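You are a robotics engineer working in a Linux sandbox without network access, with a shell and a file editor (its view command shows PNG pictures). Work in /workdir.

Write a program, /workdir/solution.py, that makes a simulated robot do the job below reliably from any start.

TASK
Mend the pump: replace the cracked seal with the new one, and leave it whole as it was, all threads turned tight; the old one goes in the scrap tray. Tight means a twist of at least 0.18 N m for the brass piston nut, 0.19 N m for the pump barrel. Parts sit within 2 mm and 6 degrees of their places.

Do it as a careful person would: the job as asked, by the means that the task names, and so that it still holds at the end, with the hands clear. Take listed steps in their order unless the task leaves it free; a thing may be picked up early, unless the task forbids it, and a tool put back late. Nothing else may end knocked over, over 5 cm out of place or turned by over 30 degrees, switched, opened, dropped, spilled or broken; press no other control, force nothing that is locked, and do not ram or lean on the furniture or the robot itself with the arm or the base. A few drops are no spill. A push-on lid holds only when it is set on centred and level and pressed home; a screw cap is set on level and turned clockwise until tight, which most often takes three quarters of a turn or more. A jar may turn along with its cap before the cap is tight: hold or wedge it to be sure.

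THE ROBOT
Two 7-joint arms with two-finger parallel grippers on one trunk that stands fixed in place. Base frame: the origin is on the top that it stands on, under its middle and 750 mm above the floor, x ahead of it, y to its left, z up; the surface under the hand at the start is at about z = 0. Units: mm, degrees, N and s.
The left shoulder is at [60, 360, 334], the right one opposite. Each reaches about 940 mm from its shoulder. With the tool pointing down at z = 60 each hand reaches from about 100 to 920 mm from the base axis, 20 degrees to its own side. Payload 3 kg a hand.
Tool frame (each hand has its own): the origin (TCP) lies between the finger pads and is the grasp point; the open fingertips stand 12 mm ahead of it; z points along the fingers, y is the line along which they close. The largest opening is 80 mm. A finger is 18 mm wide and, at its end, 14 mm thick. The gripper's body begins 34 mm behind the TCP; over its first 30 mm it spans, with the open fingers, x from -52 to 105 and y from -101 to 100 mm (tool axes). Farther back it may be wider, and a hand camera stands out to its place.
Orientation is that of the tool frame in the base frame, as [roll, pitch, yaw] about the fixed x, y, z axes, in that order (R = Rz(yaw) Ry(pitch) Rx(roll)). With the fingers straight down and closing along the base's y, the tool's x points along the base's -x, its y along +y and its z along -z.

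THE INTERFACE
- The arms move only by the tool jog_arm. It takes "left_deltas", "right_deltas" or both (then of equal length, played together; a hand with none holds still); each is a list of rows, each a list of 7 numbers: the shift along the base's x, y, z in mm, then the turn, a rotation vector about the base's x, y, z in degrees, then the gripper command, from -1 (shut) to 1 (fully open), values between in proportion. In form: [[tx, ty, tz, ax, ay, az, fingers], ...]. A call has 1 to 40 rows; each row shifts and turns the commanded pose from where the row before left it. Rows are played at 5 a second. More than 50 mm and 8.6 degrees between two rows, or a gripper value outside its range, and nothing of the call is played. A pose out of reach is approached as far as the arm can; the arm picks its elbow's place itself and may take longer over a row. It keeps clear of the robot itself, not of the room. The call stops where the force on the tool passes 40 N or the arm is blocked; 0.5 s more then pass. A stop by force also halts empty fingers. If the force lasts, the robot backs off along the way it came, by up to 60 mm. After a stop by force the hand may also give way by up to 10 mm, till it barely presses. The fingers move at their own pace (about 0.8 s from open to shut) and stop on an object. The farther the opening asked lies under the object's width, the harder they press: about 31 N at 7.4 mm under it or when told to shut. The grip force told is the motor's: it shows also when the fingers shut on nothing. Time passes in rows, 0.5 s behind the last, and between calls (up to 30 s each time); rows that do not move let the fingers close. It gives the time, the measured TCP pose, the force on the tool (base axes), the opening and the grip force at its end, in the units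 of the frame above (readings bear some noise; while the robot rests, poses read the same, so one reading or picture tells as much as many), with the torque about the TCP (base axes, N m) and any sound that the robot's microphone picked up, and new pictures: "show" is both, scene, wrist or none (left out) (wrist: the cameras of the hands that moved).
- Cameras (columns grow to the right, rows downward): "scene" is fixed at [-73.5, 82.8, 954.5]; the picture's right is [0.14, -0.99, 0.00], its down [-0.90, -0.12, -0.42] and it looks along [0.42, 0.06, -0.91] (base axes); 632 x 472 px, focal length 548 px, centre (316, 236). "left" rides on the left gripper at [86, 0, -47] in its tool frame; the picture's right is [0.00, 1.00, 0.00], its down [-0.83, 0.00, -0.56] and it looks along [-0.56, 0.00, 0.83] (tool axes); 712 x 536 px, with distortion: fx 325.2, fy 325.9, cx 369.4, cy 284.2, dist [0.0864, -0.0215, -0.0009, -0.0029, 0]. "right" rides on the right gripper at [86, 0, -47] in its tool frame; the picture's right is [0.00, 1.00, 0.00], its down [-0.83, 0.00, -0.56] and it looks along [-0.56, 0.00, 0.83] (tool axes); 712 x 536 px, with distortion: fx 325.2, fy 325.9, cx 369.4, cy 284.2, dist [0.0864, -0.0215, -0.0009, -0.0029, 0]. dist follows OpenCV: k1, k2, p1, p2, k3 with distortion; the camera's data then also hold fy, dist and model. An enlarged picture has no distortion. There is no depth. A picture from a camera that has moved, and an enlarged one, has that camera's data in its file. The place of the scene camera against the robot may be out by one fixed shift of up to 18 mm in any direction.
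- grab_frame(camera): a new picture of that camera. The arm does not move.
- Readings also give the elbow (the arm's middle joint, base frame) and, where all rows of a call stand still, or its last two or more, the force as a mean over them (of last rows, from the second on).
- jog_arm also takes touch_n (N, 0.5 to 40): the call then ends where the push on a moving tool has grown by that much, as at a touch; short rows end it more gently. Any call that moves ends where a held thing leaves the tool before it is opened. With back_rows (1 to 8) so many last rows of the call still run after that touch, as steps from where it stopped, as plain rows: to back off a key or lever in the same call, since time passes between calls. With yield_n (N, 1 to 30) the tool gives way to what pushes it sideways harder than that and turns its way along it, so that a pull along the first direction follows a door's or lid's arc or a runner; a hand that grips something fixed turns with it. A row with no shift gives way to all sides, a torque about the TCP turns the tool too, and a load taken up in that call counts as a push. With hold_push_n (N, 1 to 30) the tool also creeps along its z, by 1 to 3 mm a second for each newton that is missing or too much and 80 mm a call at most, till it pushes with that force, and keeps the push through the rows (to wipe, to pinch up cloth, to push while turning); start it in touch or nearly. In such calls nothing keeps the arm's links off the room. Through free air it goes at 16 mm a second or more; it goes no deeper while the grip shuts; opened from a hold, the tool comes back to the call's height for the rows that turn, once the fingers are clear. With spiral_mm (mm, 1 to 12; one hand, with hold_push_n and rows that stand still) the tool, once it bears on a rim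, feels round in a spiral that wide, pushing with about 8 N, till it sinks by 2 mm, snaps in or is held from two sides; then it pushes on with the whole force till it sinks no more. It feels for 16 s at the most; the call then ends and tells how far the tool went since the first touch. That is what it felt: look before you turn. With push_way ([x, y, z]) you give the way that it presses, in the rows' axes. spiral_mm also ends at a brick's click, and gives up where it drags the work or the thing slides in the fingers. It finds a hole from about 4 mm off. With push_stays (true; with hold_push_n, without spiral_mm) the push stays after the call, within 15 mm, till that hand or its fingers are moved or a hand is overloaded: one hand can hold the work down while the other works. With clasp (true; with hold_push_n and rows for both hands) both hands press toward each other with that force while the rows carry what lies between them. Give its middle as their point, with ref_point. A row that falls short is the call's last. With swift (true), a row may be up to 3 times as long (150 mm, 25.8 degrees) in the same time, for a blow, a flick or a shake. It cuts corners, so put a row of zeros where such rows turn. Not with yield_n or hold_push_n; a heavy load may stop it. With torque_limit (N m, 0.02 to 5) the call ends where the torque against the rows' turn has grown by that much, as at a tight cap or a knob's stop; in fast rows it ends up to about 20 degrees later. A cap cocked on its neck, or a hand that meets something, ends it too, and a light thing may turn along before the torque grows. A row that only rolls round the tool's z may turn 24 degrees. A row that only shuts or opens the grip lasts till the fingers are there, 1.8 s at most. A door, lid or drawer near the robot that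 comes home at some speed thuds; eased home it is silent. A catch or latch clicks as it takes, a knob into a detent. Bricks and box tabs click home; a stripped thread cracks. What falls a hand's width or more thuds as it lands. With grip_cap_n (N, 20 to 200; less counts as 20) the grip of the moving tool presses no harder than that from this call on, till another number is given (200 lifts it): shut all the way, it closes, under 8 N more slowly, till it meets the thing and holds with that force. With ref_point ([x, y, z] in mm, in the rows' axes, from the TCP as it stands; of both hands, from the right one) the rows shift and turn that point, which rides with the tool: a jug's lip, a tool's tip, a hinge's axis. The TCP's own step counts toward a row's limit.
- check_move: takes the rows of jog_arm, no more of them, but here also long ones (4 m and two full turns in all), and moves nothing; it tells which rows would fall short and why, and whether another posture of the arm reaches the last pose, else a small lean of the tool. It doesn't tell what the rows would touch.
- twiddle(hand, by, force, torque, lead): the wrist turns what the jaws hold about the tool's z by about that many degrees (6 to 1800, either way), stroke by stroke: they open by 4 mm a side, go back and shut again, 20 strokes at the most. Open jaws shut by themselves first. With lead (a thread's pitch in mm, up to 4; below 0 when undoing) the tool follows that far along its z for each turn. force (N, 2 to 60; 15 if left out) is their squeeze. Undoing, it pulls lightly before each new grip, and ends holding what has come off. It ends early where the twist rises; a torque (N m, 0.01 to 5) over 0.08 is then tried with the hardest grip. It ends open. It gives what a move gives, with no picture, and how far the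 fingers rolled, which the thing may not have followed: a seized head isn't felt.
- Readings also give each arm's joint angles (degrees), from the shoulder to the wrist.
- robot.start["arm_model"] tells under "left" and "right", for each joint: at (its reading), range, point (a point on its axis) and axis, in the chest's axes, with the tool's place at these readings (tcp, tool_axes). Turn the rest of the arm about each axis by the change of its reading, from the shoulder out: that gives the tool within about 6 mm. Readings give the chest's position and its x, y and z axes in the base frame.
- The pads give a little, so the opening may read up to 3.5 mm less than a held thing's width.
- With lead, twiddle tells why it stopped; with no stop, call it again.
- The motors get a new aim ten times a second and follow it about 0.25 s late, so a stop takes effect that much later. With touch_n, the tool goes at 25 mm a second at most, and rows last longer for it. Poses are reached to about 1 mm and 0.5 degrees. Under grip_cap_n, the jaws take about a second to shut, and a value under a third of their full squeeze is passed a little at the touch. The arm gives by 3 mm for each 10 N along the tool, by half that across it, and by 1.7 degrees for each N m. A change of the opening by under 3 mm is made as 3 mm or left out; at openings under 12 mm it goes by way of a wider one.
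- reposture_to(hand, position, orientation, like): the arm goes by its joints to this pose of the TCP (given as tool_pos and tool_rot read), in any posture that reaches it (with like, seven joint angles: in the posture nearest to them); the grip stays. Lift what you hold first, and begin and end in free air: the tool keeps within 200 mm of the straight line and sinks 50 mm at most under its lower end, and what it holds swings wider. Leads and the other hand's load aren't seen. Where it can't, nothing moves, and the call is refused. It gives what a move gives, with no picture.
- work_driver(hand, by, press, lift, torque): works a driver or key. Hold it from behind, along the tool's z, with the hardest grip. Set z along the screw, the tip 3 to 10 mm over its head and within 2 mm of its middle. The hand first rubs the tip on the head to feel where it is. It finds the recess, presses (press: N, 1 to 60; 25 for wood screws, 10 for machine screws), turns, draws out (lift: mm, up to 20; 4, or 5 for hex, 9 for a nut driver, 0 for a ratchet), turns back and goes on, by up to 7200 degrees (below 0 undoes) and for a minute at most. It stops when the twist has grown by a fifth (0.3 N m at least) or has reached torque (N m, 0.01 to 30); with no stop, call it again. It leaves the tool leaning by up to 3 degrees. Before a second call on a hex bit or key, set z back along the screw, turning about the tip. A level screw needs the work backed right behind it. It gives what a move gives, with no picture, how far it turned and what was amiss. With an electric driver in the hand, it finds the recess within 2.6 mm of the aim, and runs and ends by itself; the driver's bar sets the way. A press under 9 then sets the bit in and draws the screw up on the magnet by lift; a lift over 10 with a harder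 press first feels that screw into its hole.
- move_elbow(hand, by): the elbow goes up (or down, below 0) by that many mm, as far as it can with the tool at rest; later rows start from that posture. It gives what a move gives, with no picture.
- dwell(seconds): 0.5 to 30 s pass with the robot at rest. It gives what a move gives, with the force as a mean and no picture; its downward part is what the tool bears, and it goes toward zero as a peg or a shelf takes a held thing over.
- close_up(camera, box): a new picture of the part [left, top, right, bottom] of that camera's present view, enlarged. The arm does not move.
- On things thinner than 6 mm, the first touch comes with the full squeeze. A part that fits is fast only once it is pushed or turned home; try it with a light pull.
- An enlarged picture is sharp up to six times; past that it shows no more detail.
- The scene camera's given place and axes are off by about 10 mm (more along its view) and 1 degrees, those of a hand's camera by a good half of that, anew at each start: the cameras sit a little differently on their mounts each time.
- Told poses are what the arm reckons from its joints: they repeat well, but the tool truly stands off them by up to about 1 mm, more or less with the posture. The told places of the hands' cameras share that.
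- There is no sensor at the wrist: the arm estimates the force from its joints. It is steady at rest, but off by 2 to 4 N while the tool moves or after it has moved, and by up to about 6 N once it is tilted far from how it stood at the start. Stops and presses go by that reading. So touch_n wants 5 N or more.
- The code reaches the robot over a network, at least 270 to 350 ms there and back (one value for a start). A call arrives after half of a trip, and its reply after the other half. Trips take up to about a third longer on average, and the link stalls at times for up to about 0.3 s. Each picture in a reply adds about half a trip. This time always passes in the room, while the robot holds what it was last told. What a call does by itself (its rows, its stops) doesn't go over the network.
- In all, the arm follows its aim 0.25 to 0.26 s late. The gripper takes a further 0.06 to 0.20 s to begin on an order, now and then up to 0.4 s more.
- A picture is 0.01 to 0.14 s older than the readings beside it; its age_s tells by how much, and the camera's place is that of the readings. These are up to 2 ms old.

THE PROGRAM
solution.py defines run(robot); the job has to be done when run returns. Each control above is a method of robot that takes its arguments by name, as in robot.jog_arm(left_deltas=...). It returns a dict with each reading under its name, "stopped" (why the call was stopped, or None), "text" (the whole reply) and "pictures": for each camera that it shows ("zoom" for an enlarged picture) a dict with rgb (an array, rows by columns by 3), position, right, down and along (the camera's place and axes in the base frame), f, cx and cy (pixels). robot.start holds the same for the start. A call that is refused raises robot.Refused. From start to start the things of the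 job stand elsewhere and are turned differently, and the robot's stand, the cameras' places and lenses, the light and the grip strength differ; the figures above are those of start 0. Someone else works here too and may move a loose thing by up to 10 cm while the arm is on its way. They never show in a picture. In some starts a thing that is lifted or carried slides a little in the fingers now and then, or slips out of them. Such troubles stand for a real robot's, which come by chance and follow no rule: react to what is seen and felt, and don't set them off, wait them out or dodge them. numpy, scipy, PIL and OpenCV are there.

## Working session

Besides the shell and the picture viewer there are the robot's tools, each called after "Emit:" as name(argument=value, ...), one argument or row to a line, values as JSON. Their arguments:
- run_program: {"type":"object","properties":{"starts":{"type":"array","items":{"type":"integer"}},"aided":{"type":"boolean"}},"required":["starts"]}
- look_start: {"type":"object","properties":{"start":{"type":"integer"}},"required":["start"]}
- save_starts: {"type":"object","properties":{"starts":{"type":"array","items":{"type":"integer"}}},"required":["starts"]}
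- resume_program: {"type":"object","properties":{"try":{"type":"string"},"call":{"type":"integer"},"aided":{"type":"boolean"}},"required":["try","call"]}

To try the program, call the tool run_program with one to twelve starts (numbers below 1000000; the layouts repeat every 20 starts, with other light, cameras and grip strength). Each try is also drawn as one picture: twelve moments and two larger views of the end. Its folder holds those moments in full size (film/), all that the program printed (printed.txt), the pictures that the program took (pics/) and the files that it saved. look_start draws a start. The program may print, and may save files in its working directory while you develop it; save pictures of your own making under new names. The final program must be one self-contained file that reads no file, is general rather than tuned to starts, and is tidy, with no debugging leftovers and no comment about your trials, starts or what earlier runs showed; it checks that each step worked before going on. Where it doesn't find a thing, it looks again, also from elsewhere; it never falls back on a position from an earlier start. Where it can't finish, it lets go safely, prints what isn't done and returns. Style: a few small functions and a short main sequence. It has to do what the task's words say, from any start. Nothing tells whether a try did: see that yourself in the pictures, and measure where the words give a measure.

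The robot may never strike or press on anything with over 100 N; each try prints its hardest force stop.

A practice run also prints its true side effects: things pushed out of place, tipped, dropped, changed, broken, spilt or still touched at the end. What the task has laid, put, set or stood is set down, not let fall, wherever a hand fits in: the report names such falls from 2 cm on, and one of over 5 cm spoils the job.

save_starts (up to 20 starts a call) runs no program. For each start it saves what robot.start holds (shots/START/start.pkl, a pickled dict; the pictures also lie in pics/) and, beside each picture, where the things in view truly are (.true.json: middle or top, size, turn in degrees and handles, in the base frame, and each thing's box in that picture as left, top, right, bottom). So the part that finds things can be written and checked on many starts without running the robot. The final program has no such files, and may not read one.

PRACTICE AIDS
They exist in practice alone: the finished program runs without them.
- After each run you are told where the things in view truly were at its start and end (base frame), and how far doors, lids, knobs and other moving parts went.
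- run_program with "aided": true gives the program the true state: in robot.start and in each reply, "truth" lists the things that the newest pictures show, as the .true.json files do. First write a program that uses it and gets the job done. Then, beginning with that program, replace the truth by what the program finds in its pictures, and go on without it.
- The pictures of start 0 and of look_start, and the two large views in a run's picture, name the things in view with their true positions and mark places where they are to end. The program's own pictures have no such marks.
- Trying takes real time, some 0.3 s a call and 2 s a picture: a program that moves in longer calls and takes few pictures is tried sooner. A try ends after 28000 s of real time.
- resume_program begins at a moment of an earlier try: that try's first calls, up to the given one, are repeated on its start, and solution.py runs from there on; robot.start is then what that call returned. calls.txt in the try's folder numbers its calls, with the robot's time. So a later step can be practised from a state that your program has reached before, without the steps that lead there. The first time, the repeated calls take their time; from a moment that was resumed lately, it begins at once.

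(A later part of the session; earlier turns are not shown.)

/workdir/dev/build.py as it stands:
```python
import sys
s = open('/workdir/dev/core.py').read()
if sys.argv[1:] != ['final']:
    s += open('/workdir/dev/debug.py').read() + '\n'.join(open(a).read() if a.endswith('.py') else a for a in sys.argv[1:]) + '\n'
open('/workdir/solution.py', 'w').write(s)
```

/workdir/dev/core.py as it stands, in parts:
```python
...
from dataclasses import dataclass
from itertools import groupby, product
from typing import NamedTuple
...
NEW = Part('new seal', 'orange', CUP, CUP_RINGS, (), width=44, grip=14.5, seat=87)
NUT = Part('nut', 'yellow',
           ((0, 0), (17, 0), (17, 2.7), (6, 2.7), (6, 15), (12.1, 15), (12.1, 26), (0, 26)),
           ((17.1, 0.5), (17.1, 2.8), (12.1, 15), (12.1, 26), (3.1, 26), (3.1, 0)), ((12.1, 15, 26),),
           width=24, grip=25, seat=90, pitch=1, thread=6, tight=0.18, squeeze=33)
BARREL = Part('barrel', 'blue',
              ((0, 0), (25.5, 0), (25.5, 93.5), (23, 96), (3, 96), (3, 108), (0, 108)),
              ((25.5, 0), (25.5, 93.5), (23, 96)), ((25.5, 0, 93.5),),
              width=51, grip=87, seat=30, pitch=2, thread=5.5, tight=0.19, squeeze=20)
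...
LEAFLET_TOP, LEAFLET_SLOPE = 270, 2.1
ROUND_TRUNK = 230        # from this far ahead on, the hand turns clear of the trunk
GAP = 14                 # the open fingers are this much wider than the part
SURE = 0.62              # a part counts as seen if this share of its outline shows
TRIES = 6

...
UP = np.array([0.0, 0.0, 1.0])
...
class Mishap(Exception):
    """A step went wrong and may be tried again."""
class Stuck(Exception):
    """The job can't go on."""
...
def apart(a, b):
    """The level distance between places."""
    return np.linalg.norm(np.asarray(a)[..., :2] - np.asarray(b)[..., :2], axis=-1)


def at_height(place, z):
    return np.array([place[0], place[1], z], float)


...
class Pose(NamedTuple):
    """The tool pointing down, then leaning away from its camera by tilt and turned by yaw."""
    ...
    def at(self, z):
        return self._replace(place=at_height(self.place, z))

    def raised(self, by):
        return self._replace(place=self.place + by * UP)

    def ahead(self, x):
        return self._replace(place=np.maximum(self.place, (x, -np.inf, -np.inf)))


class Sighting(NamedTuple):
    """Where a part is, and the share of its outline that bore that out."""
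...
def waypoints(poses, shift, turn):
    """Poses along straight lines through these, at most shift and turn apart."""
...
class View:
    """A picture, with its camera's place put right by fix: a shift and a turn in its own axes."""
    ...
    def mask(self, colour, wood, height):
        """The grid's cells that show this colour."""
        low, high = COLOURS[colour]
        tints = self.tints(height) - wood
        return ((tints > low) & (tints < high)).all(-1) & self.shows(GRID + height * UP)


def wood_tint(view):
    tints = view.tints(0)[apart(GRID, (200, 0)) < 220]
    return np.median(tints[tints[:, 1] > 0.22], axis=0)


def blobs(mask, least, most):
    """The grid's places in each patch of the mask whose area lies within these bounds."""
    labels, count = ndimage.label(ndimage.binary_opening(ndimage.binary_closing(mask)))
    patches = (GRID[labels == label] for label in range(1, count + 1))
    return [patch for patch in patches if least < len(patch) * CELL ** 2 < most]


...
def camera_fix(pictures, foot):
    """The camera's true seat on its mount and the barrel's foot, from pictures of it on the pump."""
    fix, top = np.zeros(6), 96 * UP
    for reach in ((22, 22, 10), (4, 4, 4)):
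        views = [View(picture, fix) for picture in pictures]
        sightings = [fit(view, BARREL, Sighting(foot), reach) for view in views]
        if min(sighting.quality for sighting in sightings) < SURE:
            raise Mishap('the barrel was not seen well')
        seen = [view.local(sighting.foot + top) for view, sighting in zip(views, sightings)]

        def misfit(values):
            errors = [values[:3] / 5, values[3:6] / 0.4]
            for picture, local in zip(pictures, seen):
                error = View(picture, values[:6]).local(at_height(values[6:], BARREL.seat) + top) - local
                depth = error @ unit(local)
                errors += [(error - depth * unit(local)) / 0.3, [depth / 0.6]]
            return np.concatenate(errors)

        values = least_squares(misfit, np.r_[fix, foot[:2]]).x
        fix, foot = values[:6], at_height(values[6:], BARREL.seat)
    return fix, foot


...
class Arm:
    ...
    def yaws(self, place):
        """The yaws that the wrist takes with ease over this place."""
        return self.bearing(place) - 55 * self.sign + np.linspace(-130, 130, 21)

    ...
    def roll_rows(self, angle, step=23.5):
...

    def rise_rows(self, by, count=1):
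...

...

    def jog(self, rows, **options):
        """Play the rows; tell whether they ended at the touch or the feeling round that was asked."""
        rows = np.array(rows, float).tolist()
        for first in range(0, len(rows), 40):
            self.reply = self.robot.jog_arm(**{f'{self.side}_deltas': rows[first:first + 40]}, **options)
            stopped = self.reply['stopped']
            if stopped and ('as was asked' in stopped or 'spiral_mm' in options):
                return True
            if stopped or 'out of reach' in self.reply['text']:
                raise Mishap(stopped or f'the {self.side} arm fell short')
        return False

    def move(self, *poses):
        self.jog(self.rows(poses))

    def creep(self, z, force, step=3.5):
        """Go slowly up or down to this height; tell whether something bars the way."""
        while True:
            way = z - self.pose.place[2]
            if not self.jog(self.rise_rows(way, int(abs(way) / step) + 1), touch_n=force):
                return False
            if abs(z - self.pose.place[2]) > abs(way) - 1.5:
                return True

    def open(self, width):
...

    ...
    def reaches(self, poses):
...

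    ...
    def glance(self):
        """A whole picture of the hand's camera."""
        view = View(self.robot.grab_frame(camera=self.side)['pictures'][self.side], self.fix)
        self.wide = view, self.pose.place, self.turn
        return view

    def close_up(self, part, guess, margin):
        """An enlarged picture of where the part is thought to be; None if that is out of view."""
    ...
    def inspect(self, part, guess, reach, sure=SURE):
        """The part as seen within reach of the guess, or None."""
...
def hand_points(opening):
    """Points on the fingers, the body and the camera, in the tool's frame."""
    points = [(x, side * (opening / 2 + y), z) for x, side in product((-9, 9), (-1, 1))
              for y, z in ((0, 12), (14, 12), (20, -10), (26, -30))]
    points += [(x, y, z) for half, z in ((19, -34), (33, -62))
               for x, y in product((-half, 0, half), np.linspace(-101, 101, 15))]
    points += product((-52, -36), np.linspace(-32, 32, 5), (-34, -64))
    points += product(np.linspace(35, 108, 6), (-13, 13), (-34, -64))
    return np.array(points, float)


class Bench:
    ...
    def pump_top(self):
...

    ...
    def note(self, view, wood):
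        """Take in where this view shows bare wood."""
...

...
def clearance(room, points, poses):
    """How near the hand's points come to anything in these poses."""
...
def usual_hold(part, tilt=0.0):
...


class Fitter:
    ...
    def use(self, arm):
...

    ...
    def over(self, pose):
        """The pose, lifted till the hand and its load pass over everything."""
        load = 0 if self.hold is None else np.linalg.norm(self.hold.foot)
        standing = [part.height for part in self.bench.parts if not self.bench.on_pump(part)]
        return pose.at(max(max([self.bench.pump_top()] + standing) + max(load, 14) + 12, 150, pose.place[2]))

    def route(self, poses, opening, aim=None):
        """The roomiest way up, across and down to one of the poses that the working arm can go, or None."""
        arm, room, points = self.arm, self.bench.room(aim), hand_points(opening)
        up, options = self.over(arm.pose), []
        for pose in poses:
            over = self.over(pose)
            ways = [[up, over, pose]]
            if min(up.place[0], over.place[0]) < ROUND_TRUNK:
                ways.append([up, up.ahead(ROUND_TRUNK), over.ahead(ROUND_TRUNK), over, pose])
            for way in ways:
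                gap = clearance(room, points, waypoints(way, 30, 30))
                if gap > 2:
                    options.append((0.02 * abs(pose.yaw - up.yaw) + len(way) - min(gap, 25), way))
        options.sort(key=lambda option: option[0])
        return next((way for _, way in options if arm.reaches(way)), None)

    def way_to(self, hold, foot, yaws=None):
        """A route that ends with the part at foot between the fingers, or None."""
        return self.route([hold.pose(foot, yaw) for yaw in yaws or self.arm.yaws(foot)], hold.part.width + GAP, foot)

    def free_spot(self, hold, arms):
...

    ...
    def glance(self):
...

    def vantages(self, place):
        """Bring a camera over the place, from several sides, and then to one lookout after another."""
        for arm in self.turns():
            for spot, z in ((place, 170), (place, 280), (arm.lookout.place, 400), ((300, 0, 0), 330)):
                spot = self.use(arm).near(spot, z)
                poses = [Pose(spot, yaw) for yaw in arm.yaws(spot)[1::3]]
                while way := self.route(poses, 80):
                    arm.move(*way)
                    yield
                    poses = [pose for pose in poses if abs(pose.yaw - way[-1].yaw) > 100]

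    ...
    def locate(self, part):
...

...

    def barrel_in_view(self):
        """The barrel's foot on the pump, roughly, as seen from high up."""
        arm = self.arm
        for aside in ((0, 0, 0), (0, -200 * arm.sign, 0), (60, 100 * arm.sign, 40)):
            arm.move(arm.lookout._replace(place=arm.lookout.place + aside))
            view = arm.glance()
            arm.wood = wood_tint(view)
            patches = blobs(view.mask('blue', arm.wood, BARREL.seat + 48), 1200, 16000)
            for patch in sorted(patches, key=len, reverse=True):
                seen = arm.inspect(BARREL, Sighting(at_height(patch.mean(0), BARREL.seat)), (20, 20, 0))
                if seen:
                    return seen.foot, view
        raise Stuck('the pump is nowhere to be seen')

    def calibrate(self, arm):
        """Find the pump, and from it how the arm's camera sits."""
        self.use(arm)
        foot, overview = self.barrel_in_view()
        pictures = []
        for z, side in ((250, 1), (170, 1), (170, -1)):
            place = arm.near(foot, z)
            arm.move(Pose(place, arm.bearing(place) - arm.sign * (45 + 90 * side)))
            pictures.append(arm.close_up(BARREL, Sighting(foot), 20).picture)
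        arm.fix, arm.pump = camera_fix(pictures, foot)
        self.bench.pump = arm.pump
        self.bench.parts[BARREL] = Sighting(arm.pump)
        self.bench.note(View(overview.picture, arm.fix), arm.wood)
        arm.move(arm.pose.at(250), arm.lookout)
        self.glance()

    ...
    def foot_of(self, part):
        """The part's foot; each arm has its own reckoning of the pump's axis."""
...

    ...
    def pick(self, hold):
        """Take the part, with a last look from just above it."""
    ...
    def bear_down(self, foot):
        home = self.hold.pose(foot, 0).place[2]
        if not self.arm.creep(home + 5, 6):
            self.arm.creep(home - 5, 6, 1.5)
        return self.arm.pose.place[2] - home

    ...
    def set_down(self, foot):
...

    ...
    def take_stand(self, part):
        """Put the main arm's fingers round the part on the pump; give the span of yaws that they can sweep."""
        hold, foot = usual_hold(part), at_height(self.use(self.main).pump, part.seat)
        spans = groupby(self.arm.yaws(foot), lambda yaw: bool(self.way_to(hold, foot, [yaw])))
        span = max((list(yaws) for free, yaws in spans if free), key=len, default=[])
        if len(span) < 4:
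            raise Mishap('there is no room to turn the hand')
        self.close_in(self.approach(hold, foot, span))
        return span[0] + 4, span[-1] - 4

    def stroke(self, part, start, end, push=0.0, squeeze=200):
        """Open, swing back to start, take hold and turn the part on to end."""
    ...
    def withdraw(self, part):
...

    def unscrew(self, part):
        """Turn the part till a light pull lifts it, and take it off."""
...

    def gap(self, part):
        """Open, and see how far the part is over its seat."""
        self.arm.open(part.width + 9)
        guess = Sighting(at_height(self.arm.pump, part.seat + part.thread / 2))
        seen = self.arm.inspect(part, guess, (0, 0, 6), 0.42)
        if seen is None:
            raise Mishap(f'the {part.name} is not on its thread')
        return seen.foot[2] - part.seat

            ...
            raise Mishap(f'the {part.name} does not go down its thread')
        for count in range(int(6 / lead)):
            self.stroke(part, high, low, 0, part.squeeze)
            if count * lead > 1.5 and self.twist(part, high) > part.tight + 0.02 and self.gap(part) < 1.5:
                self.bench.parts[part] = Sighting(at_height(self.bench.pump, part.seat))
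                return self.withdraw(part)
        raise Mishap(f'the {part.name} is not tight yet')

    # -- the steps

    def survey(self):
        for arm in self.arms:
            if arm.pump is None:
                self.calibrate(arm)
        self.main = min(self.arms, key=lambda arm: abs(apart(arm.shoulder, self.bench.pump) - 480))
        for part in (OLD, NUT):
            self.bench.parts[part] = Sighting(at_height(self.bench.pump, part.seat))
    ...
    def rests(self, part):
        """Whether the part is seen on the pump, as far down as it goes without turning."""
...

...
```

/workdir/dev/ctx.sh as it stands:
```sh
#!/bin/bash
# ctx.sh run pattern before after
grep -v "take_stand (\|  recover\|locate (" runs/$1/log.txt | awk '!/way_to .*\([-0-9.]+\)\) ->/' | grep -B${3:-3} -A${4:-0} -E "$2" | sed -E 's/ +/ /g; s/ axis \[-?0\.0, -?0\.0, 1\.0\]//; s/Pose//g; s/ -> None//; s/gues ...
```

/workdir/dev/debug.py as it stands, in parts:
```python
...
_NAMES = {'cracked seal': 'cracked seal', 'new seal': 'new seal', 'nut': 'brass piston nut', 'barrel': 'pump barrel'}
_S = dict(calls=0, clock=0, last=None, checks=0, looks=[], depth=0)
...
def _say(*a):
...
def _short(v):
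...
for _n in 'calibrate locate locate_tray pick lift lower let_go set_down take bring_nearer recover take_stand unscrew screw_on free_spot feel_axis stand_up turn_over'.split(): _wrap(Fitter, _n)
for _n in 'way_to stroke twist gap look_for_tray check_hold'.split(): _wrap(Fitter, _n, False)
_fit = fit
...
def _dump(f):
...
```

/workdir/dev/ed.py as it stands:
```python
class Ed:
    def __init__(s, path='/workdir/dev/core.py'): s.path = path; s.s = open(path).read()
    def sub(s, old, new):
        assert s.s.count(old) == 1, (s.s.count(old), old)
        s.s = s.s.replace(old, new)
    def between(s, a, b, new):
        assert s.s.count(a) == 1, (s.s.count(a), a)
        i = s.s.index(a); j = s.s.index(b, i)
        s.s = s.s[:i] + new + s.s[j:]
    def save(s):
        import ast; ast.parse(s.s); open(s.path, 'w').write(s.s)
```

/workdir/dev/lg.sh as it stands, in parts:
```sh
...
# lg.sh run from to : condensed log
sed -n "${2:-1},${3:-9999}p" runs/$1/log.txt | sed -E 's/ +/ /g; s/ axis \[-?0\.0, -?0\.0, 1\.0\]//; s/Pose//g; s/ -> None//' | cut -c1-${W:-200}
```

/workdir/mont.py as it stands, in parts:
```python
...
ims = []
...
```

View /workdir/tmp/m.png

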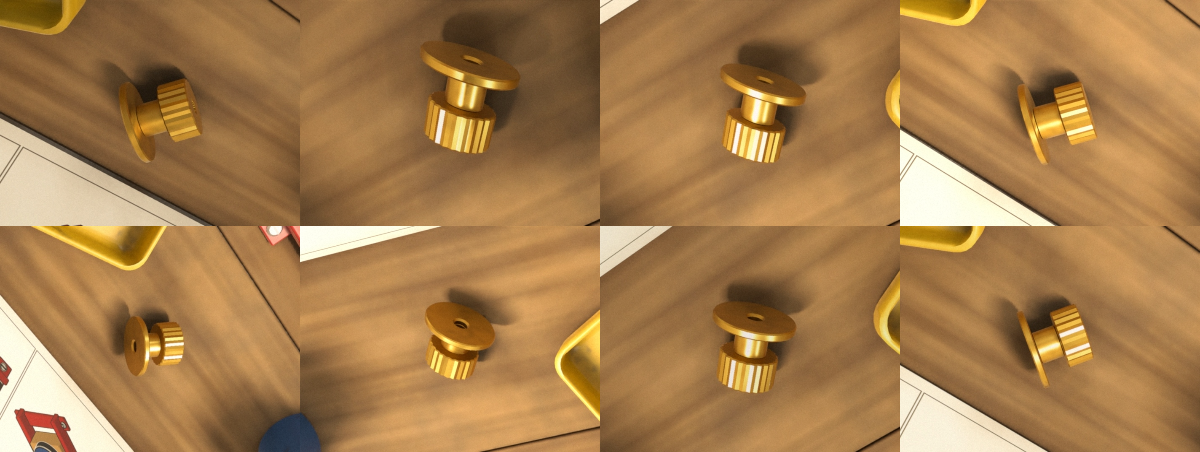

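```bash
cd /workdir && cp dev/core.py dev/core_v2.py && python3 - <<'E'
import sys; sys.path.insert(0,'/workdir/dev')
from ed import Ed
e=Ed()
e.sub("from itertools import groupby, product","from itertools import accumulate, groupby, product")
e.sub("ROUND_TRUNK = 230 ","OVER_ALL = 300           # from this height on, the hand passes over the leaflet\nROUND_TRUNK = 230 ")
e.sub("TRIES = 6","LIGHT_GRIP = 20          # N\nTRIES = 8")
e.sub('''    def raised(self, by):''','''    def above(self, z):
        return self.at(max(self.place[2], z))

    def raised(self, by):''')
e.between("    def jog(self, rows, **options):","    def move(self",'''    def jog(self, rows, **options):
        """Play the rows; where the hand is to feel its way, tell whether what it felt ended them."""
        rows, feels = np.array(rows, float).tolist(), options.keys() & {'touch_n', 'torque_limit', 'spiral_mm'}
        for first in range(0, len(rows), 40):
            self.reply = self.robot.jog_arm(**{f'{self.side}_deltas': rows[first:first + 40]}, **options)
            stopped = self.reply['stopped']
            if stopped and feels and 'left the tool' not in stopped:
                return True
            if stopped or 'out of reach' in self.reply['text']:
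                raise Mishap(stopped or f'the {self.side} arm fell short')
        return False

''')
e.sub("def creep(self, z, force, step=3.5):","def creep(self, z, force):")
e.sub("int(abs(way) / step) + 1), touch_n","int(abs(way) / 3.5) + 1), touch_n")
e.sub("            self.arm.creep(home - 5, 6, 1.5)\n","            self.arm.jog(self.arm.rise_rows(-7, 5), touch_n=6)\n")
e.sub('''        self.wide = view, self.pose.place, self.turn
''','''        self.wide = view, self.pose.place, self.turn
        if self.wood is None:
            self.wood = wood_tint(view)
''')
e.sub('''    points += product(np.linspace(35, 108, 6), (-13, 13), (-34, -64))
''','''    points += product(np.linspace(35, 108, 6), (-13, 13), (-34, -64))
    points += product((-50, 50), (-40, 0, 40), range(-100, -261, -40))
''')
e.sub('"""Points on the fingers, the body and the camera, in the tool\'s frame."""','"""Points on the fingers, the body, the camera and the wrist, in the tool\'s frame."""')
e.sub("        return pose.at(max(max([self.bench.pump_top()] + standing) + max(load, 14) + 12, 150, pose.place[2]))",
      "        return pose.above(max([self.bench.pump_top()] + standing) + max(load, 14) + 12).above(150)")
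e.between("    def route(self","    def way_to(self",'''    def ways(self, pose, height):
        """Up to at least this height, across and down to the pose: straight, and round the trunk."""
        up, over = self.over(self.arm.pose).above(height), self.over(pose).above(height)
        yield [up, over, pose]
        if min(up.place[0], over.place[0]) < ROUND_TRUNK:
            yield [up, up.ahead(ROUND_TRUNK), over.ahead(ROUND_TRUNK), over, pose]

    def route(self, poses, opening, aim=None):
        """The roomiest way to one of the poses that the working arm can go with ease, or None."""
        room, points, yaw, options = self.bench.room(aim), hand_points(opening), self.arm.pose.yaw, []
        for pose in poses:
            for height in (0, OVER_ALL):
                gaps = [(clearance(room, points, waypoints(way, 30, 30)), way) for way in self.ways(pose, height)]
                clear = [(0.02 * abs(pose.yaw - yaw) + len(way) + 0.1 * height - min(gap, 25), way)
                         for gap, way in gaps if gap > 2]
                if clear:
                    options += clear
                    break
        options.sort(key=lambda option: option[0])
        return next((way for _, way in options if self.arm.reaches(way + [way[-1].raised(-8)])), None)

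''')
e.between("    def barrel_in_view(self):","        pictures = []",'''    def barrel_in_view(self):
        """The barrel's foot on the pump, roughly, as seen from high up."""
        arm = self.arm
        for aside in ((0, 0, 0), (0, -200 * arm.sign, 0), (60, 100 * arm.sign, 40)):
            arm.move(arm.lookout._replace(place=arm.lookout.place + aside))
            patches = blobs(arm.glance().mask('blue', arm.wood, BARREL.seat + 48), 1200, 16000)
            for patch in sorted(patches, key=len, reverse=True):
                seen = arm.inspect(BARREL, Sighting(at_height(patch.mean(0), BARREL.seat)), (24, 24, 14))
                if seen:
                    return at_height(seen.foot, BARREL.seat)
        raise Stuck('the pump is nowhere to be seen')

    def calibrate(self, arm):
        """Find the pump, and from it how the arm's camera sits."""
        self.use(arm).glance()
        foot = self.barrel_in_view() if self.bench.pump is None else self.bench.pump
''')
e.sub("        self.bench.note(View(overview.picture, arm.fix), arm.wood)\n","")
e.sub("for reach in ((22, 22, 10), (4, 4, 4)):","for reach in ((22, 22, 14), (4, 4, 4)):")
e.sub('''            for arm in self.turns():
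                self.use(arm)
                if self.way_to(hold, self.foot_of(part)) and''','''            for arm in sorted(self.arms, key=lambda arm: arm is not self.main):
                self.use(arm)
                if self.way_to(hold, self.foot_of(part)) and''')
e.sub("        if len(span) < 4:","        if len(span) < 7:")
e.between("    def gap(self, part):","    # -- the steps",'''    def tighten(self, part, low, high):
        """Turn the part on till the grip slips; tell whether it bore the twist that counts as tight."""
        arm, turn = self.arm, min((high - low) / 2, 60)
        start = (low + high) / 2 + turn
        self.stroke(part, start, start, 0, part.squeeze)
        borne = arm.jog(arm.roll_rows(-turn, 6), torque_limit=part.tight + 0.03)
        arm.jog(arm.roll_rows(-turn, 15))
        return borne

    def screw_on(self, part):
        """Turn the part down to its seat and on till it is tight."""
        turns = (self.bench.parts[part].foot[2] - part.seat + 1.3) / part.pitch
        low, high = self.take_stand(part)
        for _ in range(int(360 * turns / (high - low)) + 1):
            self.stroke(part, high, low, 1.5, LIGHT_GRIP)
        tight = 3 in accumulate(self.tighten(part, low, high) for _ in range(8))
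        self.withdraw(part)
        if not self.rests(part):
            raise Mishap(f'the {part.name} is not on its thread')
        if self.bench.parts[part].foot[2] > part.seat + 2:
            self.unscrew(part)
            raise Mishap(f'the {part.name} does not go down its thread')
        if not tight:
            raise Mishap(f'the {part.name} is not tight yet')

''')
e.save()
d=open('dev/debug.py').read()
d=d.replace("'way_to stroke twist gap look_for_tray check_hold'","'way_to stroke tighten look_for_tray check_hold bear_down'")
open('dev/debug.py','w').write(d)
E
cat > tmp/hook_topple.py <<'E'
def HOOK(f, n):
    if n != 3 or min(apart(f.bench.pump, p) for p in ((305, 160), (255, 110), (305, 60), (255, 60))) > 10: return
    rng = np.random.default_rng(int(f.bench.pump[0] + f.bench.pump[1]))
    arm = f.use(f.main)
    for part, z, tilts in ((NEW, 75, (125, 115, 105, 95)), (NUT, 90, (rng.choice([120, 95]), 85)), (BARREL, 95, (70, 60))):
        f.locate(part); spot = f.bench.parts[part].foot
        if part is NEW: spot = f.free_spot(usual_hold(part), [arm])
        f.pick(usual_hold(part))
        for tilt in tilts:
            way = f.route([Pose(at_height(spot, z), yaw, tilt) for yaw in arm.yaws(spot)], 60)
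            _say('EXP topple', part.name, tilt, _short(way))
            if way: break
        else:
            f.set_down(spot); continue
        arm.move(*way); f.hold = None; arm.open(80); arm.move(arm.pose.at(200)); arm.move(arm.pose._replace(tilt=0))
        f.bench.parts[part] = Sighting(spot)
    shots = []
    for k, _ in zip(range(5), f.vantages(f.bench.parts[NUT].foot)):
        view = arm.glance(); truth = _S['last']['truth']
        shots.append(dict(wide=view.picture, fix=arm.fix, wood=arm.wood, truth=truth, zooms={}))
        for part in (NEW, NUT, BARREL):
            for t in truth:
                if t['name'] == _NAMES[part.name]:
                    z = arm.close_up(part, Sighting(np.array(t['centre']) - part.height / 2 * UP), 12 + 20 * (part is BARREL))
                    if z: shots[-1]['zooms'][part.name] = z.picture
                    if k == 0: _say('EXP truth', t)
    _pk.dump(shots, open('shots.pkl', 'wb'))
    _say('==== STEP 33'); _pk.dump(_dump(f), open('state33.pkl', 'wb'))
    raise SystemError('end of experiment')
E
python3 dev/build.py tmp/hook_topple.py && python3 -c "import solution"; rm -f log.txt; python3 -m pyflakes dev/core.py 2>&1 | head
```

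```text
python3.13: No module named pyflakes
```

Emit:
run_program(
  starts=[41,46,51,56,61,66,71,76,40,45,30,33],
  aided=true,
)

```text
start 41: the program ran to its end; ended at 676 s after 381 calls; force stops 0; side effects: none; picture: runs/018_start41/film.png
truly, at the start (base frame, mm): new seal middle [257.0, 28.0, 7.0], turned -112.0 degrees; pump barrel middle [355.0, 110.0, 84.0], turned -90.0 degrees; scrap tray top [380.0, -99.0, 4.0], turned -96.0 degrees; pump leaflet middle [563.0, 35.0, 133.0], turned -90.0 degrees; scrap tray middle [380.0, -99.0, 13.0], turned -96.0 degrees
truly, at the end (base frame, mm): new seal middle [355.0, 110.0, 94.0], turned -117.0 degrees; pump barrel middle [355.0, 110.0, 84.0], turned 54.0 degrees; cracked seal middle [384.0, -96.0, 11.0], turned 108.0 degrees; scrap tray top [380.0, -99.0, 4.0], turned -96.0 degrees; red thumb lever middle [340.0, -422.0, 8.0], turned -76.0 degrees; cream gear wheel middle [425.0, -485.0, 5.0], turned -90.0 degrees; bell leaflet middle [639.0, -620.0, 133.0], turned -90.0 degrees
clock 676, calls 381, checks 143, step 7

start 46: the program ran to its end; ended at 680 s after 403 calls; force stops 0; side effects: none; picture: runs/018_start46/film.png
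truly, at the start (base frame, mm): new seal middle [330.0, -67.0, 7.0], turned 62.0 degrees; pump barrel middle [255.0, -40.0, 84.0], turned -90.0 degrees; scrap tray top [185.0, -241.0, 4.0], turned -94.0 degrees; pump leaflet middle [498.0, -21.0, 133.0], turned -95.0 degrees; cream gear wheel middle [325.0, -635.0, 5.0], turned -90.0 degrees; red thumb lever middle [240.0, -572.0, 8.0], turned -76.0 degrees
truly, at the end (base frame, mm): brass piston nut middle [255.0, -40.0, 103.0], turned 57.0 degrees; pump barrel middle [255.0, -40.0, 84.0], turned 94.0 degrees; cracked seal middle [183.0, -246.0, 11.0], turned -156.0 degrees; scrap tray top [185.0, -241.0, 4.0], turned -94.0 degrees; red thumb lever middle [240.0, -572.0, 8.0], turned -76.0 degrees; cream gear wheel middle [325.0, -635.0, 5.0], turned -90.0 degrees
clock 680, calls 403, checks 158, step 7

start 51: the program ran to its end; ended at 720 s after 402 calls; force stops 1, the hardest at 40 N; side effects: none; picture: runs/018_start51/film.png
truly, at the start (base frame, mm): new seal middle [155.0, -87.0, 7.0], turned 73.0 degrees; pump barrel middle [205.0, 10.0, 84.0], turned -90.0 degrees; scrap tray top [304.0, -139.0, 4.0], turned -64.0 degrees; pump leaflet middle [489.0, 10.0, 133.0], turned -90.0 degrees
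truly, at the end (base frame, mm): new seal middle [204.0, 10.0, 94.0], turned 63.0 degrees; pump barrel middle [205.0, 10.0, 84.0], turned 80.0 degrees; cracked seal middle [302.0, -143.0, 11.0], turned -103.0 degrees; scrap tray top [304.0, -139.0, 4.0], turned -64.0 degrees; cream gear wheel middle [275.0, -585.0, 5.0], turned -90.0 degrees; bell leaflet middle [489.0, -720.0, 133.0], turned -90.0 degrees; red thumb lever middle [190.0, -522.0, 8.0], turned -76.0 degrees
Once more: the new seal is not where it was
clock 720, calls 402, checks 147, step 7

start 56: the program ran to its end; ended at 715 s after 427 calls; force stops 0; side effects: none; picture: runs/018_start56/film.png
truly, at the start (base frame, mm): new seal middle [128.0, -25.0, 7.0], turned 102.0 degrees; pump barrel middle [155.0, 60.0, 84.0], turned -90.0 degrees; scrap tray top [156.0, -171.0, 4.0], turned -88.0 degrees; pump leaflet middle [416.0, 127.0, 133.0], turned -85.0 degrees; scrap tray middle [156.0, -171.0, 13.0], turned -88.0 degrees
truly, at the end (base frame, mm): new seal middle [155.0, 60.0, 94.0], turned 101.0 degrees; brass piston nut middle [155.0, 60.0, 103.0], turned 116.0 degrees; pump barrel middle [155.0, 60.0, 84.0], turned 66.0 degrees; cracked seal middle [154.0, -173.0, 11.0], turned 142.0 degrees; scrap tray top [156.0, -171.0, 4.0], turned -88.0 degrees; bell leaflet middle [439.0, -670.0, 133.0], turned -90.0 degrees; cream gear wheel middle [225.0, -535.0, 5.0], turned -90.0 degrees; red thumb lever middle [140.0, -472.0, 8.0], turned -76.0 degrees
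clock 715, calls 427, checks 182, step 7

start 61: the program ran to its end; ended at 657 s after 381 calls; force stops 0; side effects: none; picture: runs/018_start61/film.png
truly, at the start (base frame, mm): new seal middle [257.0, 28.0, 7.0], turned -112.0 degrees; pump barrel middle [355.0, 110.0, 84.0], turned -90.0 degrees; scrap tray top [380.0, -99.0, 4.0], turned -96.0 degrees; pump leaflet middle [563.0, 35.0, 133.0], turned -90.0 degrees; scrap tray middle [380.0, -99.0, 13.0], turned -96.0 degrees
truly, at the end (base frame, mm): new seal middle [355.0, 110.0, 94.0], turned -118.0 degrees; pump barrel middle [355.0, 110.0, 84.0], turned 108.0 degrees; cracked seal middle [385.0, -96.0, 11.0], turned 147.0 degrees; scrap tray top [380.0, -99.0, 4.0], turned -96.0 degrees; cream gear wheel middle [425.0, -485.0, 5.0], turned -90.0 degrees; red thumb lever middle [340.0, -422.0, 8.0], turned -76.0 degrees; bell leaflet middle [639.0, -620.0, 133.0], turned -90.0 degrees
clock 657, calls 381, checks 143, step 7

start 66: the program ran to its end; ended at 679 s after 390 calls; force stops 0; side effects: none; picture: runs/018_start66/film.png
truly, at the start (base frame, mm): new seal middle [330.0, -67.0, 7.0], turned 62.0 degrees; pump barrel middle [255.0, -40.0, 84.0], turned -90.0 degrees; scrap tray top [185.0, -241.0, 4.0], turned -94.0 degrees; pump leaflet middle [498.0, -21.0, 133.0], turned -95.0 degrees; bell leaflet middle [539.0, -770.0, 133.0], turned -90.0 degrees
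truly, at the end (base frame, mm): new seal middle [255.0, -40.0, 94.0], turned 56.0 degrees; brass piston nut middle [255.0, -40.0, 103.0], turned -89.0 degrees; pump barrel middle [255.0, -40.0, 84.0], turned 94.0 degrees; cracked seal middle [188.0, -242.0, 11.0], turned -13.0 degrees; scrap tray top [185.0, -241.0, 4.0], turned -94.0 degrees; cream gear wheel middle [325.0, -635.0, 5.0], turned -90.0 degrees; red thumb lever middle [240.0, -572.0, 8.0], turned -76.0 degrees
clock 679, calls 390, checks 147, step 7

start 71: the program ran to its end; ended at 484 s after 315 calls; force stops 1, the hardest at 40 N; side effects: none; picture: runs/018_start71/film.png
truly, at the start (base frame, mm): new seal middle [155.0, -86.0, 7.0], turned 73.0 degrees; pump barrel middle [205.0, 10.0, 84.0], turned -90.0 degrees; scrap tray top [304.0, -139.0, 4.0], turned -64.0 degrees; pump leaflet middle [489.0, 10.0, 133.0], turned -90.0 degrees; scrap tray middle [304.0, -139.0, 13.0], turned -64.0 degrees
truly, at the end (base frame, mm): new seal middle [155.0, -86.0, 7.0], turned 73.0 degrees; brass piston nut middle [265.0, 26.0, 13.0], turned -36.0 degrees; pump barrel middle [310.0, 111.0, 54.0], turned 88.0 degrees; cracked seal middle [205.0, 10.0, 94.0], turned -90.0 degrees; scrap tray top [304.0, -139.0, 4.0], turned -64.0 degrees; cream gear wheel middle [275.0, -585.0, 5.0], turned -90.0 degrees; bell leaflet middle [489.0, -720.0, 133.0], turned -90.0 degrees; red thumb lever middle [190.0, -522.0, 8.0], turned -76.0 degrees
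Once more: stopped in row 26 (right hand): the force on the tool passed its limit at 40 N (the readings are from after the stop); the commanded pose is now the measured one
Once more: stopped in row 17 (right hand): the held thing left the tool; the commanded pose is now the measured one
Gave up: the nut is nowhere to be seen. Not done: take off the nut; lay the cracked seal in the tray; put on the new seal; screw on the nut; screw on the barrel
clock 484, calls 315, checks 114, step 3

start 76: the program ran to its end; ended at 420 s after 272 calls; force stops 0; side effects: none; picture: runs/018_start76/film.png
truly, at the start (base frame, mm): new seal middle [128.0, -25.0, 7.0], turned 103.0 degrees; pump barrel middle [155.0, 60.0, 84.0], turned -90.0 degrees; scrap tray top [156.0, -170.0, 4.0], turned -88.0 degrees; pump leaflet middle [416.0, 128.0, 133.0], turned -85.0 degrees; scrap tray middle [156.0, -170.0, 13.0], turned -88.0 degrees
truly, at the end (base frame, mm): new seal middle [128.0, -25.0, 7.0], turned 103.0 degrees; brass piston nut middle [248.0, 135.0, 13.0], turned 79.0 degrees; pump barrel middle [250.0, -52.0, 54.0], turned 77.0 degrees; cracked seal middle [160.0, -174.0, 11.0], turned -149.0 degrees; scrap tray top [156.0, -170.0, 4.0], turned -88.0 degrees; bell leaflet middle [439.0, -670.0, 133.0], turned -90.0 degrees; cream gear wheel middle [225.0, -535.0, 5.0], turned -90.0 degrees; red thumb lever middle [140.0, -472.0, 8.0], turned -76.0 degrees
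Gave up: neither arm reaches the new seal. Not done: put on the new seal; screw on the nut; screw on the barrel
clock 420, calls 272, checks 125, step 5

start 40: the program ran to its end; ended at 351 s after 195 calls; force stops 1, the hardest at 40 N; side effects: pump leather is still touched; picture: runs/018_start40/film.png
truly, at the start (base frame, mm): new seal middle [239.0, 86.0, 7.0], turned -57.0 degrees; pump barrel middle [305.0, 160.0, 84.0], turned -90.0 degrees; scrap tray top [368.0, -69.0, 4.0], turned -92.0 degrees; pump leaflet middle [540.0, 111.0, 133.0], turned -91.0 degrees; scrap tray middle [368.0, -69.0, 13.0], turned -92.0 degrees
truly, at the end (base frame, mm): new seal middle [370.0, 59.0, 140.0], turned 151.0 degrees; pump barrel middle [228.0, -42.0, 54.0], turned 92.0 degrees; cracked seal middle [305.0, 160.0, 94.0], turned -90.0 degrees; scrap tray top [368.0, -69.0, 4.0], turned -92.0 degrees; scrap tray middle [368.0, -69.0, 13.0], turned -92.0 degrees; pump leaflet middle [540.0, 111.0, 133.0], turned -91.0 degrees
~~~~~~~~^^^^^^
  File "solution.py", line 384, in move
    self.jog(self.rows(poses))
    ~~~~~~~~^^^^^^^^^^^^^^^^^^
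  File "solution.py", line 380, in jog
    raise Mishap(stopped or f'the {self.side} arm fell short')
<run_path>.Mishap: stopped in row 33 (right hand): the force on the tool passed its limit at 40 N (the readings are from after the stop); the commanded pose is now the measured one

clock 351, calls 195, checks 76, step 3

start 45: the program ran to its end; ended at 461 s after 298 calls; force stops 0; side effects: none; picture: runs/018_start45/film.png
truly, at the start (base frame, mm): new seal middle [195.0, 37.0, 7.0], turned -64.0 degrees; pump barrel middle [255.0, 110.0, 84.0], turned -90.0 degrees; scrap tray top [322.0, -37.0, 4.0], turned 168.0 degrees; pump leaflet middle [527.0, 202.0, 133.0], turned -91.0 degrees; scrap tray middle [322.0, -37.0, 13.0], turned 168.0 degrees
truly, at the end (base frame, mm): new seal middle [212.0, -33.0, 7.0], turned 34.0 degrees; brass piston nut middle [362.0, 60.0, 13.0], turned 162.0 degrees; pump barrel middle [379.0, 208.0, 25.0], turned -90.0 degrees; cracked seal middle [255.0, 110.0, 94.0], turned -90.0 degrees; scrap tray top [322.0, -37.0, 4.0], turned 168.0 degrees; scrap tray middle [322.0, -37.0, 13.0], turned 168.0 degrees
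, line 1103, in run
    try: _run(_Robot(robot))
         ~~~~^^^^^^^^^^^^^^^
  File "solution.py", line 999, in run
    fitter.attempt(*steps[0][1:])
    ~~~~~~~~~~~~~~^^^^^^^^^^^^^^^
  File "solution.py", line 1090, in _attempt2
    if HOOK: HOOK(self, n)
             ~~~~^^^^^^^^^
  File "solution.py", line 1136, in HOOK
    raise SystemError('end of experiment')
SystemError: end of experiment

clock 459, calls 298, checks 118, step 3

start 30: the program ran to its end; ended at 366 s after 216 calls; force stops 1, the hardest at 40 N; side effects: pump nut is still touched; picture: runs/018_start30/film.png
truly, at the start (base frame, mm): new seal middle [308.0, -23.0, 7.0], turned -107.0 degrees; pump barrel middle [305.0, 60.0, 84.0], turned -90.0 degrees; scrap tray top [326.0, -157.0, 4.0], turned -58.0 degrees; pump leaflet middle [591.0, 161.0, 133.0], turned -88.0 degrees; scrap tray middle [326.0, -157.0, 13.0], turned -58.0 degrees
truly, at the end (base frame, mm): new seal middle [411.0, 144.0, 7.0], turned 164.0 degrees; brass piston nut middle [421.0, -24.0, 121.0], turned 86.0 degrees; pump barrel middle [175.0, 123.0, 54.0], turned 74.0 degrees; cracked seal middle [304.0, 60.0, 94.0], turned -94.0 degrees; scrap tray top [326.0, -157.0, 4.0], turned -58.0 degrees; scrap tray middle [326.0, -157.0, 13.0], turned -58.0 degrees; pump leaflet middle [591.0, 161.0, 133.0], turned -88.0 degrees
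~~~~~~~~^^^^^^
  File "solution.py", line 384, in move
    self.jog(self.rows(poses))
    ~~~~~~~~^^^^^^^^^^^^^^^^^^
  File "solution.py", line 380, in jog
    raise Mishap(stopped or f'the {self.side} arm fell short')
<run_path>.Mishap: stopped in row 31 (right hand): the force on the tool passed its limit at 40 N (the readings are from after the stop); the commanded pose is now the measured one

clock 366, calls 216, checks 80, step 3

start 33: the program ran to its end; ended at 384 s after 251 calls; force stops 0; side effects: none; picture: runs/018_start33/film.png
truly, at the start (base frame, mm): new seal middle [167.0, 55.0, 7.0], turned -108.0 degrees; pump barrel middle [255.0, 60.0, 84.0], turned -90.0 degrees; pump leaflet middle [412.0, 176.0, 133.0], turned -88.0 degrees; scrap tray middle [364.0, -139.0, 13.0], turned -82.0 degrees
truly, at the end (base frame, mm): new seal middle [485.0, -144.0, 7.0], turned -118.0 degrees; brass piston nut middle [151.0, 149.0, 13.0], turned -59.0 degrees; pump barrel middle [230.0, -83.0, 54.0], turned 76.0 degrees; cracked seal middle [255.0, 60.0, 94.0], turned -90.0 degrees; scrap tray top [364.0, -139.0, 4.0], turned -82.0 degrees; pump leaflet middle [412.0, 176.0, 133.0], turned -88.0 degrees; scrap tray middle [364.0, -139.0, 13.0], turned -82.0 degrees
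Once more: something is in the way of the nut
 766, in carry
    self.arm.move(*way[:-1])
    ~~~~~~~~~~~~~^^^^^^^^^^^
  File "solution.py", line 384, in move
    self.jog(self.rows(poses))
    ~~~~~~~~^^^^^^^^^^^^^^^^^^
  File "solution.py", line 380, in jog
    raise Mishap(stopped or f'the {self.side} arm fell short')
<run_path>.Mishap: stopped in row 4 (right hand): the held thing left the tool; the commanded pose is now the measured one

clock 384, calls 251, checks 110, step 3
```

```bash
cd /workdir; for s in 41 46 51 56 61 66; do echo -n "$s: "; grep " tighten " runs/018_start$s/log.txt | sed -E 's/.*tighten \((n|b)[^)]*\) -> (T|F).*/\1\2/' | tr '\n' ' '; grep " bear_down " runs/018_start$s/log.txt | sed -E 's/.* -> ([-0-9.]*).*/\1/' | tr '\n' ' '; echo; done; grep -h "heard" runs/018*/log.txt | sed -E 's/ +/ /g' | cut -c1-120; echo; dev/ctx.sh 018_start51 "passed its limit" 2 2; echo; dev/ctx.sh 018_start71 "Once more" 4 0;  echo; grep "fit nut" runs/018_start71/log.txt | tail -40 | head -6 | sed -E 's/ +/ /g' | cut -c1-150
```

```text
41: nT nT nT bT bT bT -0.71 0.36 0.06 -0.67 0.00 -1.08 
46: nT nT nF nT bT bT bT -0.41 -0.38 -0.92 -0.06 0.42 -0.58 
51: nT nT nT bF bT bT bT 0.37 -0.13 -1.15 -0.62 -0.34 -0.45 
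56: nT nT nT bF bT bT bT -0.51 -0.47 -0.38 -0.38 -0.39 -1.35 
61: nT nT nT bT bT bT -0.40 -0.05 0.07 -0.12 0.23 -0.95 
66: nT nT nT bT bT bT -0.86 -1.32 -0.93 -0.50 -1.59 -0.54 
 384.0 #251 >> heard: thud | stopped in row 4 (right hand): the held thing left the tool; the commanded pose is now the 
 339.1 #208 >> heard: thud | stopped in row 17 (right hand): the held thing left the tool; the commanded pose is now the

 606.4 #343 check_hold () | at ([204.9 10.9 214.8] 72 0) w 50.1 36.2 q [ 36 -18 35 154 15 42 -14]
 606.4 #343 lower ([204.8 10.6 35.5] 116.55)
 615.9 #346 >> stopped in row 5 (right hand): the force on the tool passed its limit at 40 N
 615.9 #346 bear_down ([204.8 10.6 35.5]) -> -0.45 | at ([204.7 9.9 122. ] 72 0) w 50.1 35.8 q [ 31 0 38 157 0 23 -3]
 615.9 #346 lower -> -0.45 | at ([204.7 9.9 122. ] 72 0) w 50.1 35.8 q [ 31 0 38 157 0 23 -3]

 266.9 #160 stroke (nut -2.40 249.60) | at ([204.8 9. 116.5] 250 -0) w 23.5 43.2 q [ 27 1 41 157 -2 22 -180]
 276.6 #163 stroke (nut -2.40 249.60) | at ([205.1 9.4 116. ] 250 0) w 23.5 43.4 q [ 26 2 41 157 -2 22 -180]
 286.4 #166 stroke (nut -2.40 249.60) | at ([205. 9.3 116.3] 249 -0) w 23.5 43.0 q [ 26 1 42 157 -2 22 -179]
 296.2 #169 >> stopped in row 26 (right hand): the force on the tool passed its limit at 40 N
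 296.2 #169 PRINT Once more: stopped in row 26 (right hand): the force on the tool passed its limit at 40 N
--
 333.8 #206 free_spot -> [321. -12. 0.] | at ([205. 9.4 131. ] 249 0) w 23.8 43.5 q [ 26 -2 43 157 4 25 -184]
 333.8 #206 set_down ([321. -12. 0.])
 333.8 #207 way_to (Hold(nut [ 0. 0. 18.6] 0.0) [321. -12. 0.]) -> way3 to ([321. -12. 18.6] 134 0) | at ([205. 9.4 131. ] 249 0) w 23.8 43.5 q [ 26 -2 43 157 4 25 -184]
 339.1 #208 >> heard: thud | stopped in row 17 (right hand): the held thing left the tool
 339.1 #208 PRINT Once more: stopped in row 17 (right hand): the held thing left the tool

 346.0 #216 fit nut guess [263.7 29.3 0. ] Seen([254.2 36. 0. ] axis [0.0, 0.0, 1.0] q0.30) err [-10.8 10. 0. ] tilt 180 yaw -36.0
 346.0 #217 fit nut guess [251.9 242. 0. ] Seen([255.3 249.7 0. ] axis [0.0, 0.0, 1.0] q0.18) err [ -9.7 223.7 0. ] tilt 180 yaw -36.0
 353.4 #220 fit nut guess [205.2 10. 96. ] Seen([211.2 7.8 89.4] axis [0.0, 0.0, 1.0] q0.35) err [-53.8 -18.2 89.4] tilt 180 yaw -36.0
 353.4 #222 fit nut guess [267.3 29.7 0. ] Seen([266. 34.5 0. ] axis [0.0, 0.0, 1.0] q0.26) err [1. 8.5 0. ] tilt 180 yaw -36.0
 353.4 #223 fit nut guess [362. 234.8 0. ] Seen([370.2 239.8 0. ] axis [0.0, 0.0, 1.0] q0.19) err [105.2 213.8 0. ] tilt 180 yaw -36.0
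 358.5 #226 fit nut guess [205.2 10. 96. ] Seen([209.8 7.6 103.1] axis [0.0, 0.0, 1.0] q0.31) err [-55.2 -18.4 103.1] tilt 180 yaw -36.0
```

```bash
cd /workdir && awk '/STEP 4/,/STEP 5/' runs/018_start76/log.txt | sed -E 's/ +/ /g; s/ axis \[-?0\.0, -?0\.0, 1\.0\]//; s/Pose//g; s/ -> None \|/ NONE |/; s/guess \[[^]]*\] //; s/\| at.*//; s/Hold\(new seal//' | cut -c1-150 | head -24; echo; for s in 40 45 30 33; do dev/ctx.sh 018_start$s "EXP|Once|>>" 0 0 | grep -v "^--" | cut -c1-170; done
```

```text
 374.2 #241 ==== STEP 4 put_on (new seal)
 374.2 #241 locate (new seal)
 378.2 #244 fit new seal Seen([127.7 -24.5 0. ] q0.97) err [-0.3 0.5 0. ] tilt 0 yaw 103.0
 378.2 #244 take (new seal [154.9 60.4 87. ])
 388.1 #248 checks failed: {"the arm would meet the robot's body": 2}
 388.1 #248 way_to ( [ 0. 0. 14.5] 0.0) [127.7 -24.5 0. ]) NONE 
 394.6 #254 checks failed: {"the arm would meet the robot's body": 4}
 394.6 #254 way_to ( [ 0. 0. 14.5] 0.0) [127.7 -24.5 0. ]) NONE 
 394.6 #254 bring_nearer (new seal)
 394.6 #258 checks failed: {"the arm would meet the robot's body": 4}
 394.6 #258 way_to ( [ 0. 0. 14.5] 0.0) [127.7 -24.5 0. ]) NONE 
 403.5 #262 checks failed: {"the arm would meet the robot's body": 2}
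 403.5 #262 way_to ( [ 0. 0. 14.5] 0.0) [127.7 -24.5 0. ]) NONE 
 403.5 #262 way_to ( [-5.6 0. 15.5] 20.0) [127.7 -24.5 0. ]) NONE 
 403.5 #264 checks failed: {'joint at its end ( is at the shoulder': 1, "the arm would meet the robot's body": 1}
 403.5 #264 way_to ( [-10.3 0. 14.7] 35.0) [127.7 -24.5 0. ]) NONE 
 403.5 #264 way_to ( [-13.4 0. 13.4] 45.0) [127.7 -24.5 0. ]) NONE 
 411.5 #266 way_to ( [-5.6 0. 15.5] 20.0) [127.7 -24.5 0. ]) NONE 
 411.5 #268 checks failed: {"the arm would meet the robot's body": 2}
 411.5 #268 way_to ( [-10.3 0. 14.7] 35.0) [127.7 -24.5 0. ]) NONE 
 411.5 #268 way_to ( [-13.4 0. 13.4] 45.0) [127.7 -24.5 0. ]) NONE 
 411.5 #268 PRINT Gave up: neither arm reaches the new seal. Not done: put on the new seal; screw on the nut; screw on the barrel
 411.5 #268 ==== STEP 5 stand_back ()

 342.1 #193 EXP topple new seal 125 None
 342.1 #193 EXP topple new seal 115 None
 342.1 #193 EXP topple new seal 105 None
 342.1 #194 EXP topple new seal 95 way3 to ([366. 51. 75.] 238 95)
 350.8 #195 >> stopped in row 33 (right hand): the force on the tool passed its limit at 40 N
 340.4 #197 EXP topple new seal 125 None
 340.4 #197 EXP topple new seal 115 None
 340.4 #197 EXP topple new seal 105 None
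 340.4 #207 EXP topple new seal 95 None
 379.7 #227 EXP topple nut 95 None
 379.7 #228 EXP topple nut 85 None
 417.6 #267 EXP topple barrel 70 way3 to ([358.4 206.5 95. ] 182 70)
 435.7 #275 EXP truth {'name': 'new seal', 'centre': [212.0, -33.0, 7.0], 'size': [45.0, 45.0, 14.0], 'yaw': 34.0, 'tilt': 0, 'foot_top_z': [0.0, 14.0]}
 435.7 #276 EXP truth {'name': 'brass piston nut', 'centre': [362.0, 60.0, 13.0], 'size': [35.0, 33.0, 26.0], 'yaw': 162.0, 'tilt': 0, 'foot_top_z': [0.0, 26.0]}
 435.7 #277 EXP truth {'name': 'pump barrel', 'centre': [379.0, 208.0, 25.0], 'size': [51.0, 51.0, 108.0], 'yaw': -90.0, 'tilt': 90, 'foot_top_z': [-5.0, 55.0]}
 327.2 #194 EXP topple new seal 125 None
 327.2 #194 EXP topple new seal 115 None
 327.2 #194 EXP topple new seal 105 None
 327.2 #194 EXP topple new seal 95 None
 357.6 #213 EXP topple nut 120 None
 357.6 #215 EXP topple nut 85 way3 to ([410.8 -24.2 90. ] 177 85)
 365.6 #216 >> stopped in row 31 (right hand): the force on the tool passed its limit at 40 N
 299.9 #178 PRINT Once more: something is in the way of the nut
 337.3 #201 EXP topple new seal 125 None
 337.3 #201 EXP topple new seal 115 None
 337.3 #201 EXP topple new seal 105 None
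 337.3 #201 EXP topple new seal 95 None
 372.7 #220 EXP topple nut 120 None
 372.7 #249 EXP topple nut 85 None
 384.0 #251 >> heard: thud | stopped in row 4 (right hand): the held thing left the tool
```

```bash
cd /workdir && dev/ctx.sh 018_start33 "Once more" 6 3; ls runs/018_start40/film; python3 mont.py tmp/m.png 2 640 $(ls runs/018_start40/film/* | tail -2) $(ls runs/018_start30/film/* | tail -2)
```

```text
 292.4 #174 way_to (Hold(nut [ 0. 0. 19.6] 0.0) [153. 144. 0.]) -> way3 to ([153. 144. 19.6] 174 0) | at ([254.7 60.2 138. ] 246 -0) w 23.4 36.8 q [ 46 6 19 145 -4 30 -178]
 296.3 #176 fit nut Seen([153.4 143.4 129.7] axis [-0.03, 0.01, 1.0] q0.72) err [-1. -0.5 -0.3] tilt 0 yaw -78.0
 296.3 #176 check_hold () | at ([152.6 144. 150.1] 174 0) w 23.4 37.0 q [ 60 12 19 135 -7 35 -89]
 296.3 #176 lower ([153. 144. 0.] 6.00)
 299.9 #178 bear_down ([153. 144. 0.]) -> 12.28 | at ([152.4 144.2 32.7] 174 -0) w 23.1 36.8 q [ 66 28 11 133 -15 20 -83]
 299.9 #178 lower -> 12.28 | at ([152.4 144.2 32.7] 174 -0) w 23.1 36.8 q [ 66 28 11 133 -15 20 -83]
 299.9 #178 PRINT Once more: something is in the way of the nut
 308.7 #180 free_spot (Hold(nut [ 0.8 0. 20.4] 0.0) (right))
 308.7 #181 way_to (Hold(nut [ 0.8 0. 20.4] 0.0) [153. 144. 0.]) -> way3 to ([152.2 144.1 20.4] 174 0) | at ([152.2 144.4 148.2] 174 -0) w 23.1 37.0 q [ 60 12 19 135 -6 34 -90]
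 308.7 #181 free_spot -> [153. 144. 0.] | at ([152.2 144.4 148.2] 174 -0) w 23.1 37.0 q [ 60 12 19 135 -6 34 -90]
00_0s.png
01_20s.png
02_41s.png
03_68s.png
04_90s.png
05_108s.png
06_134s.png
07_164s.png
08_195s.png
09_254s.png
10_307s.png
11_351s.png
```

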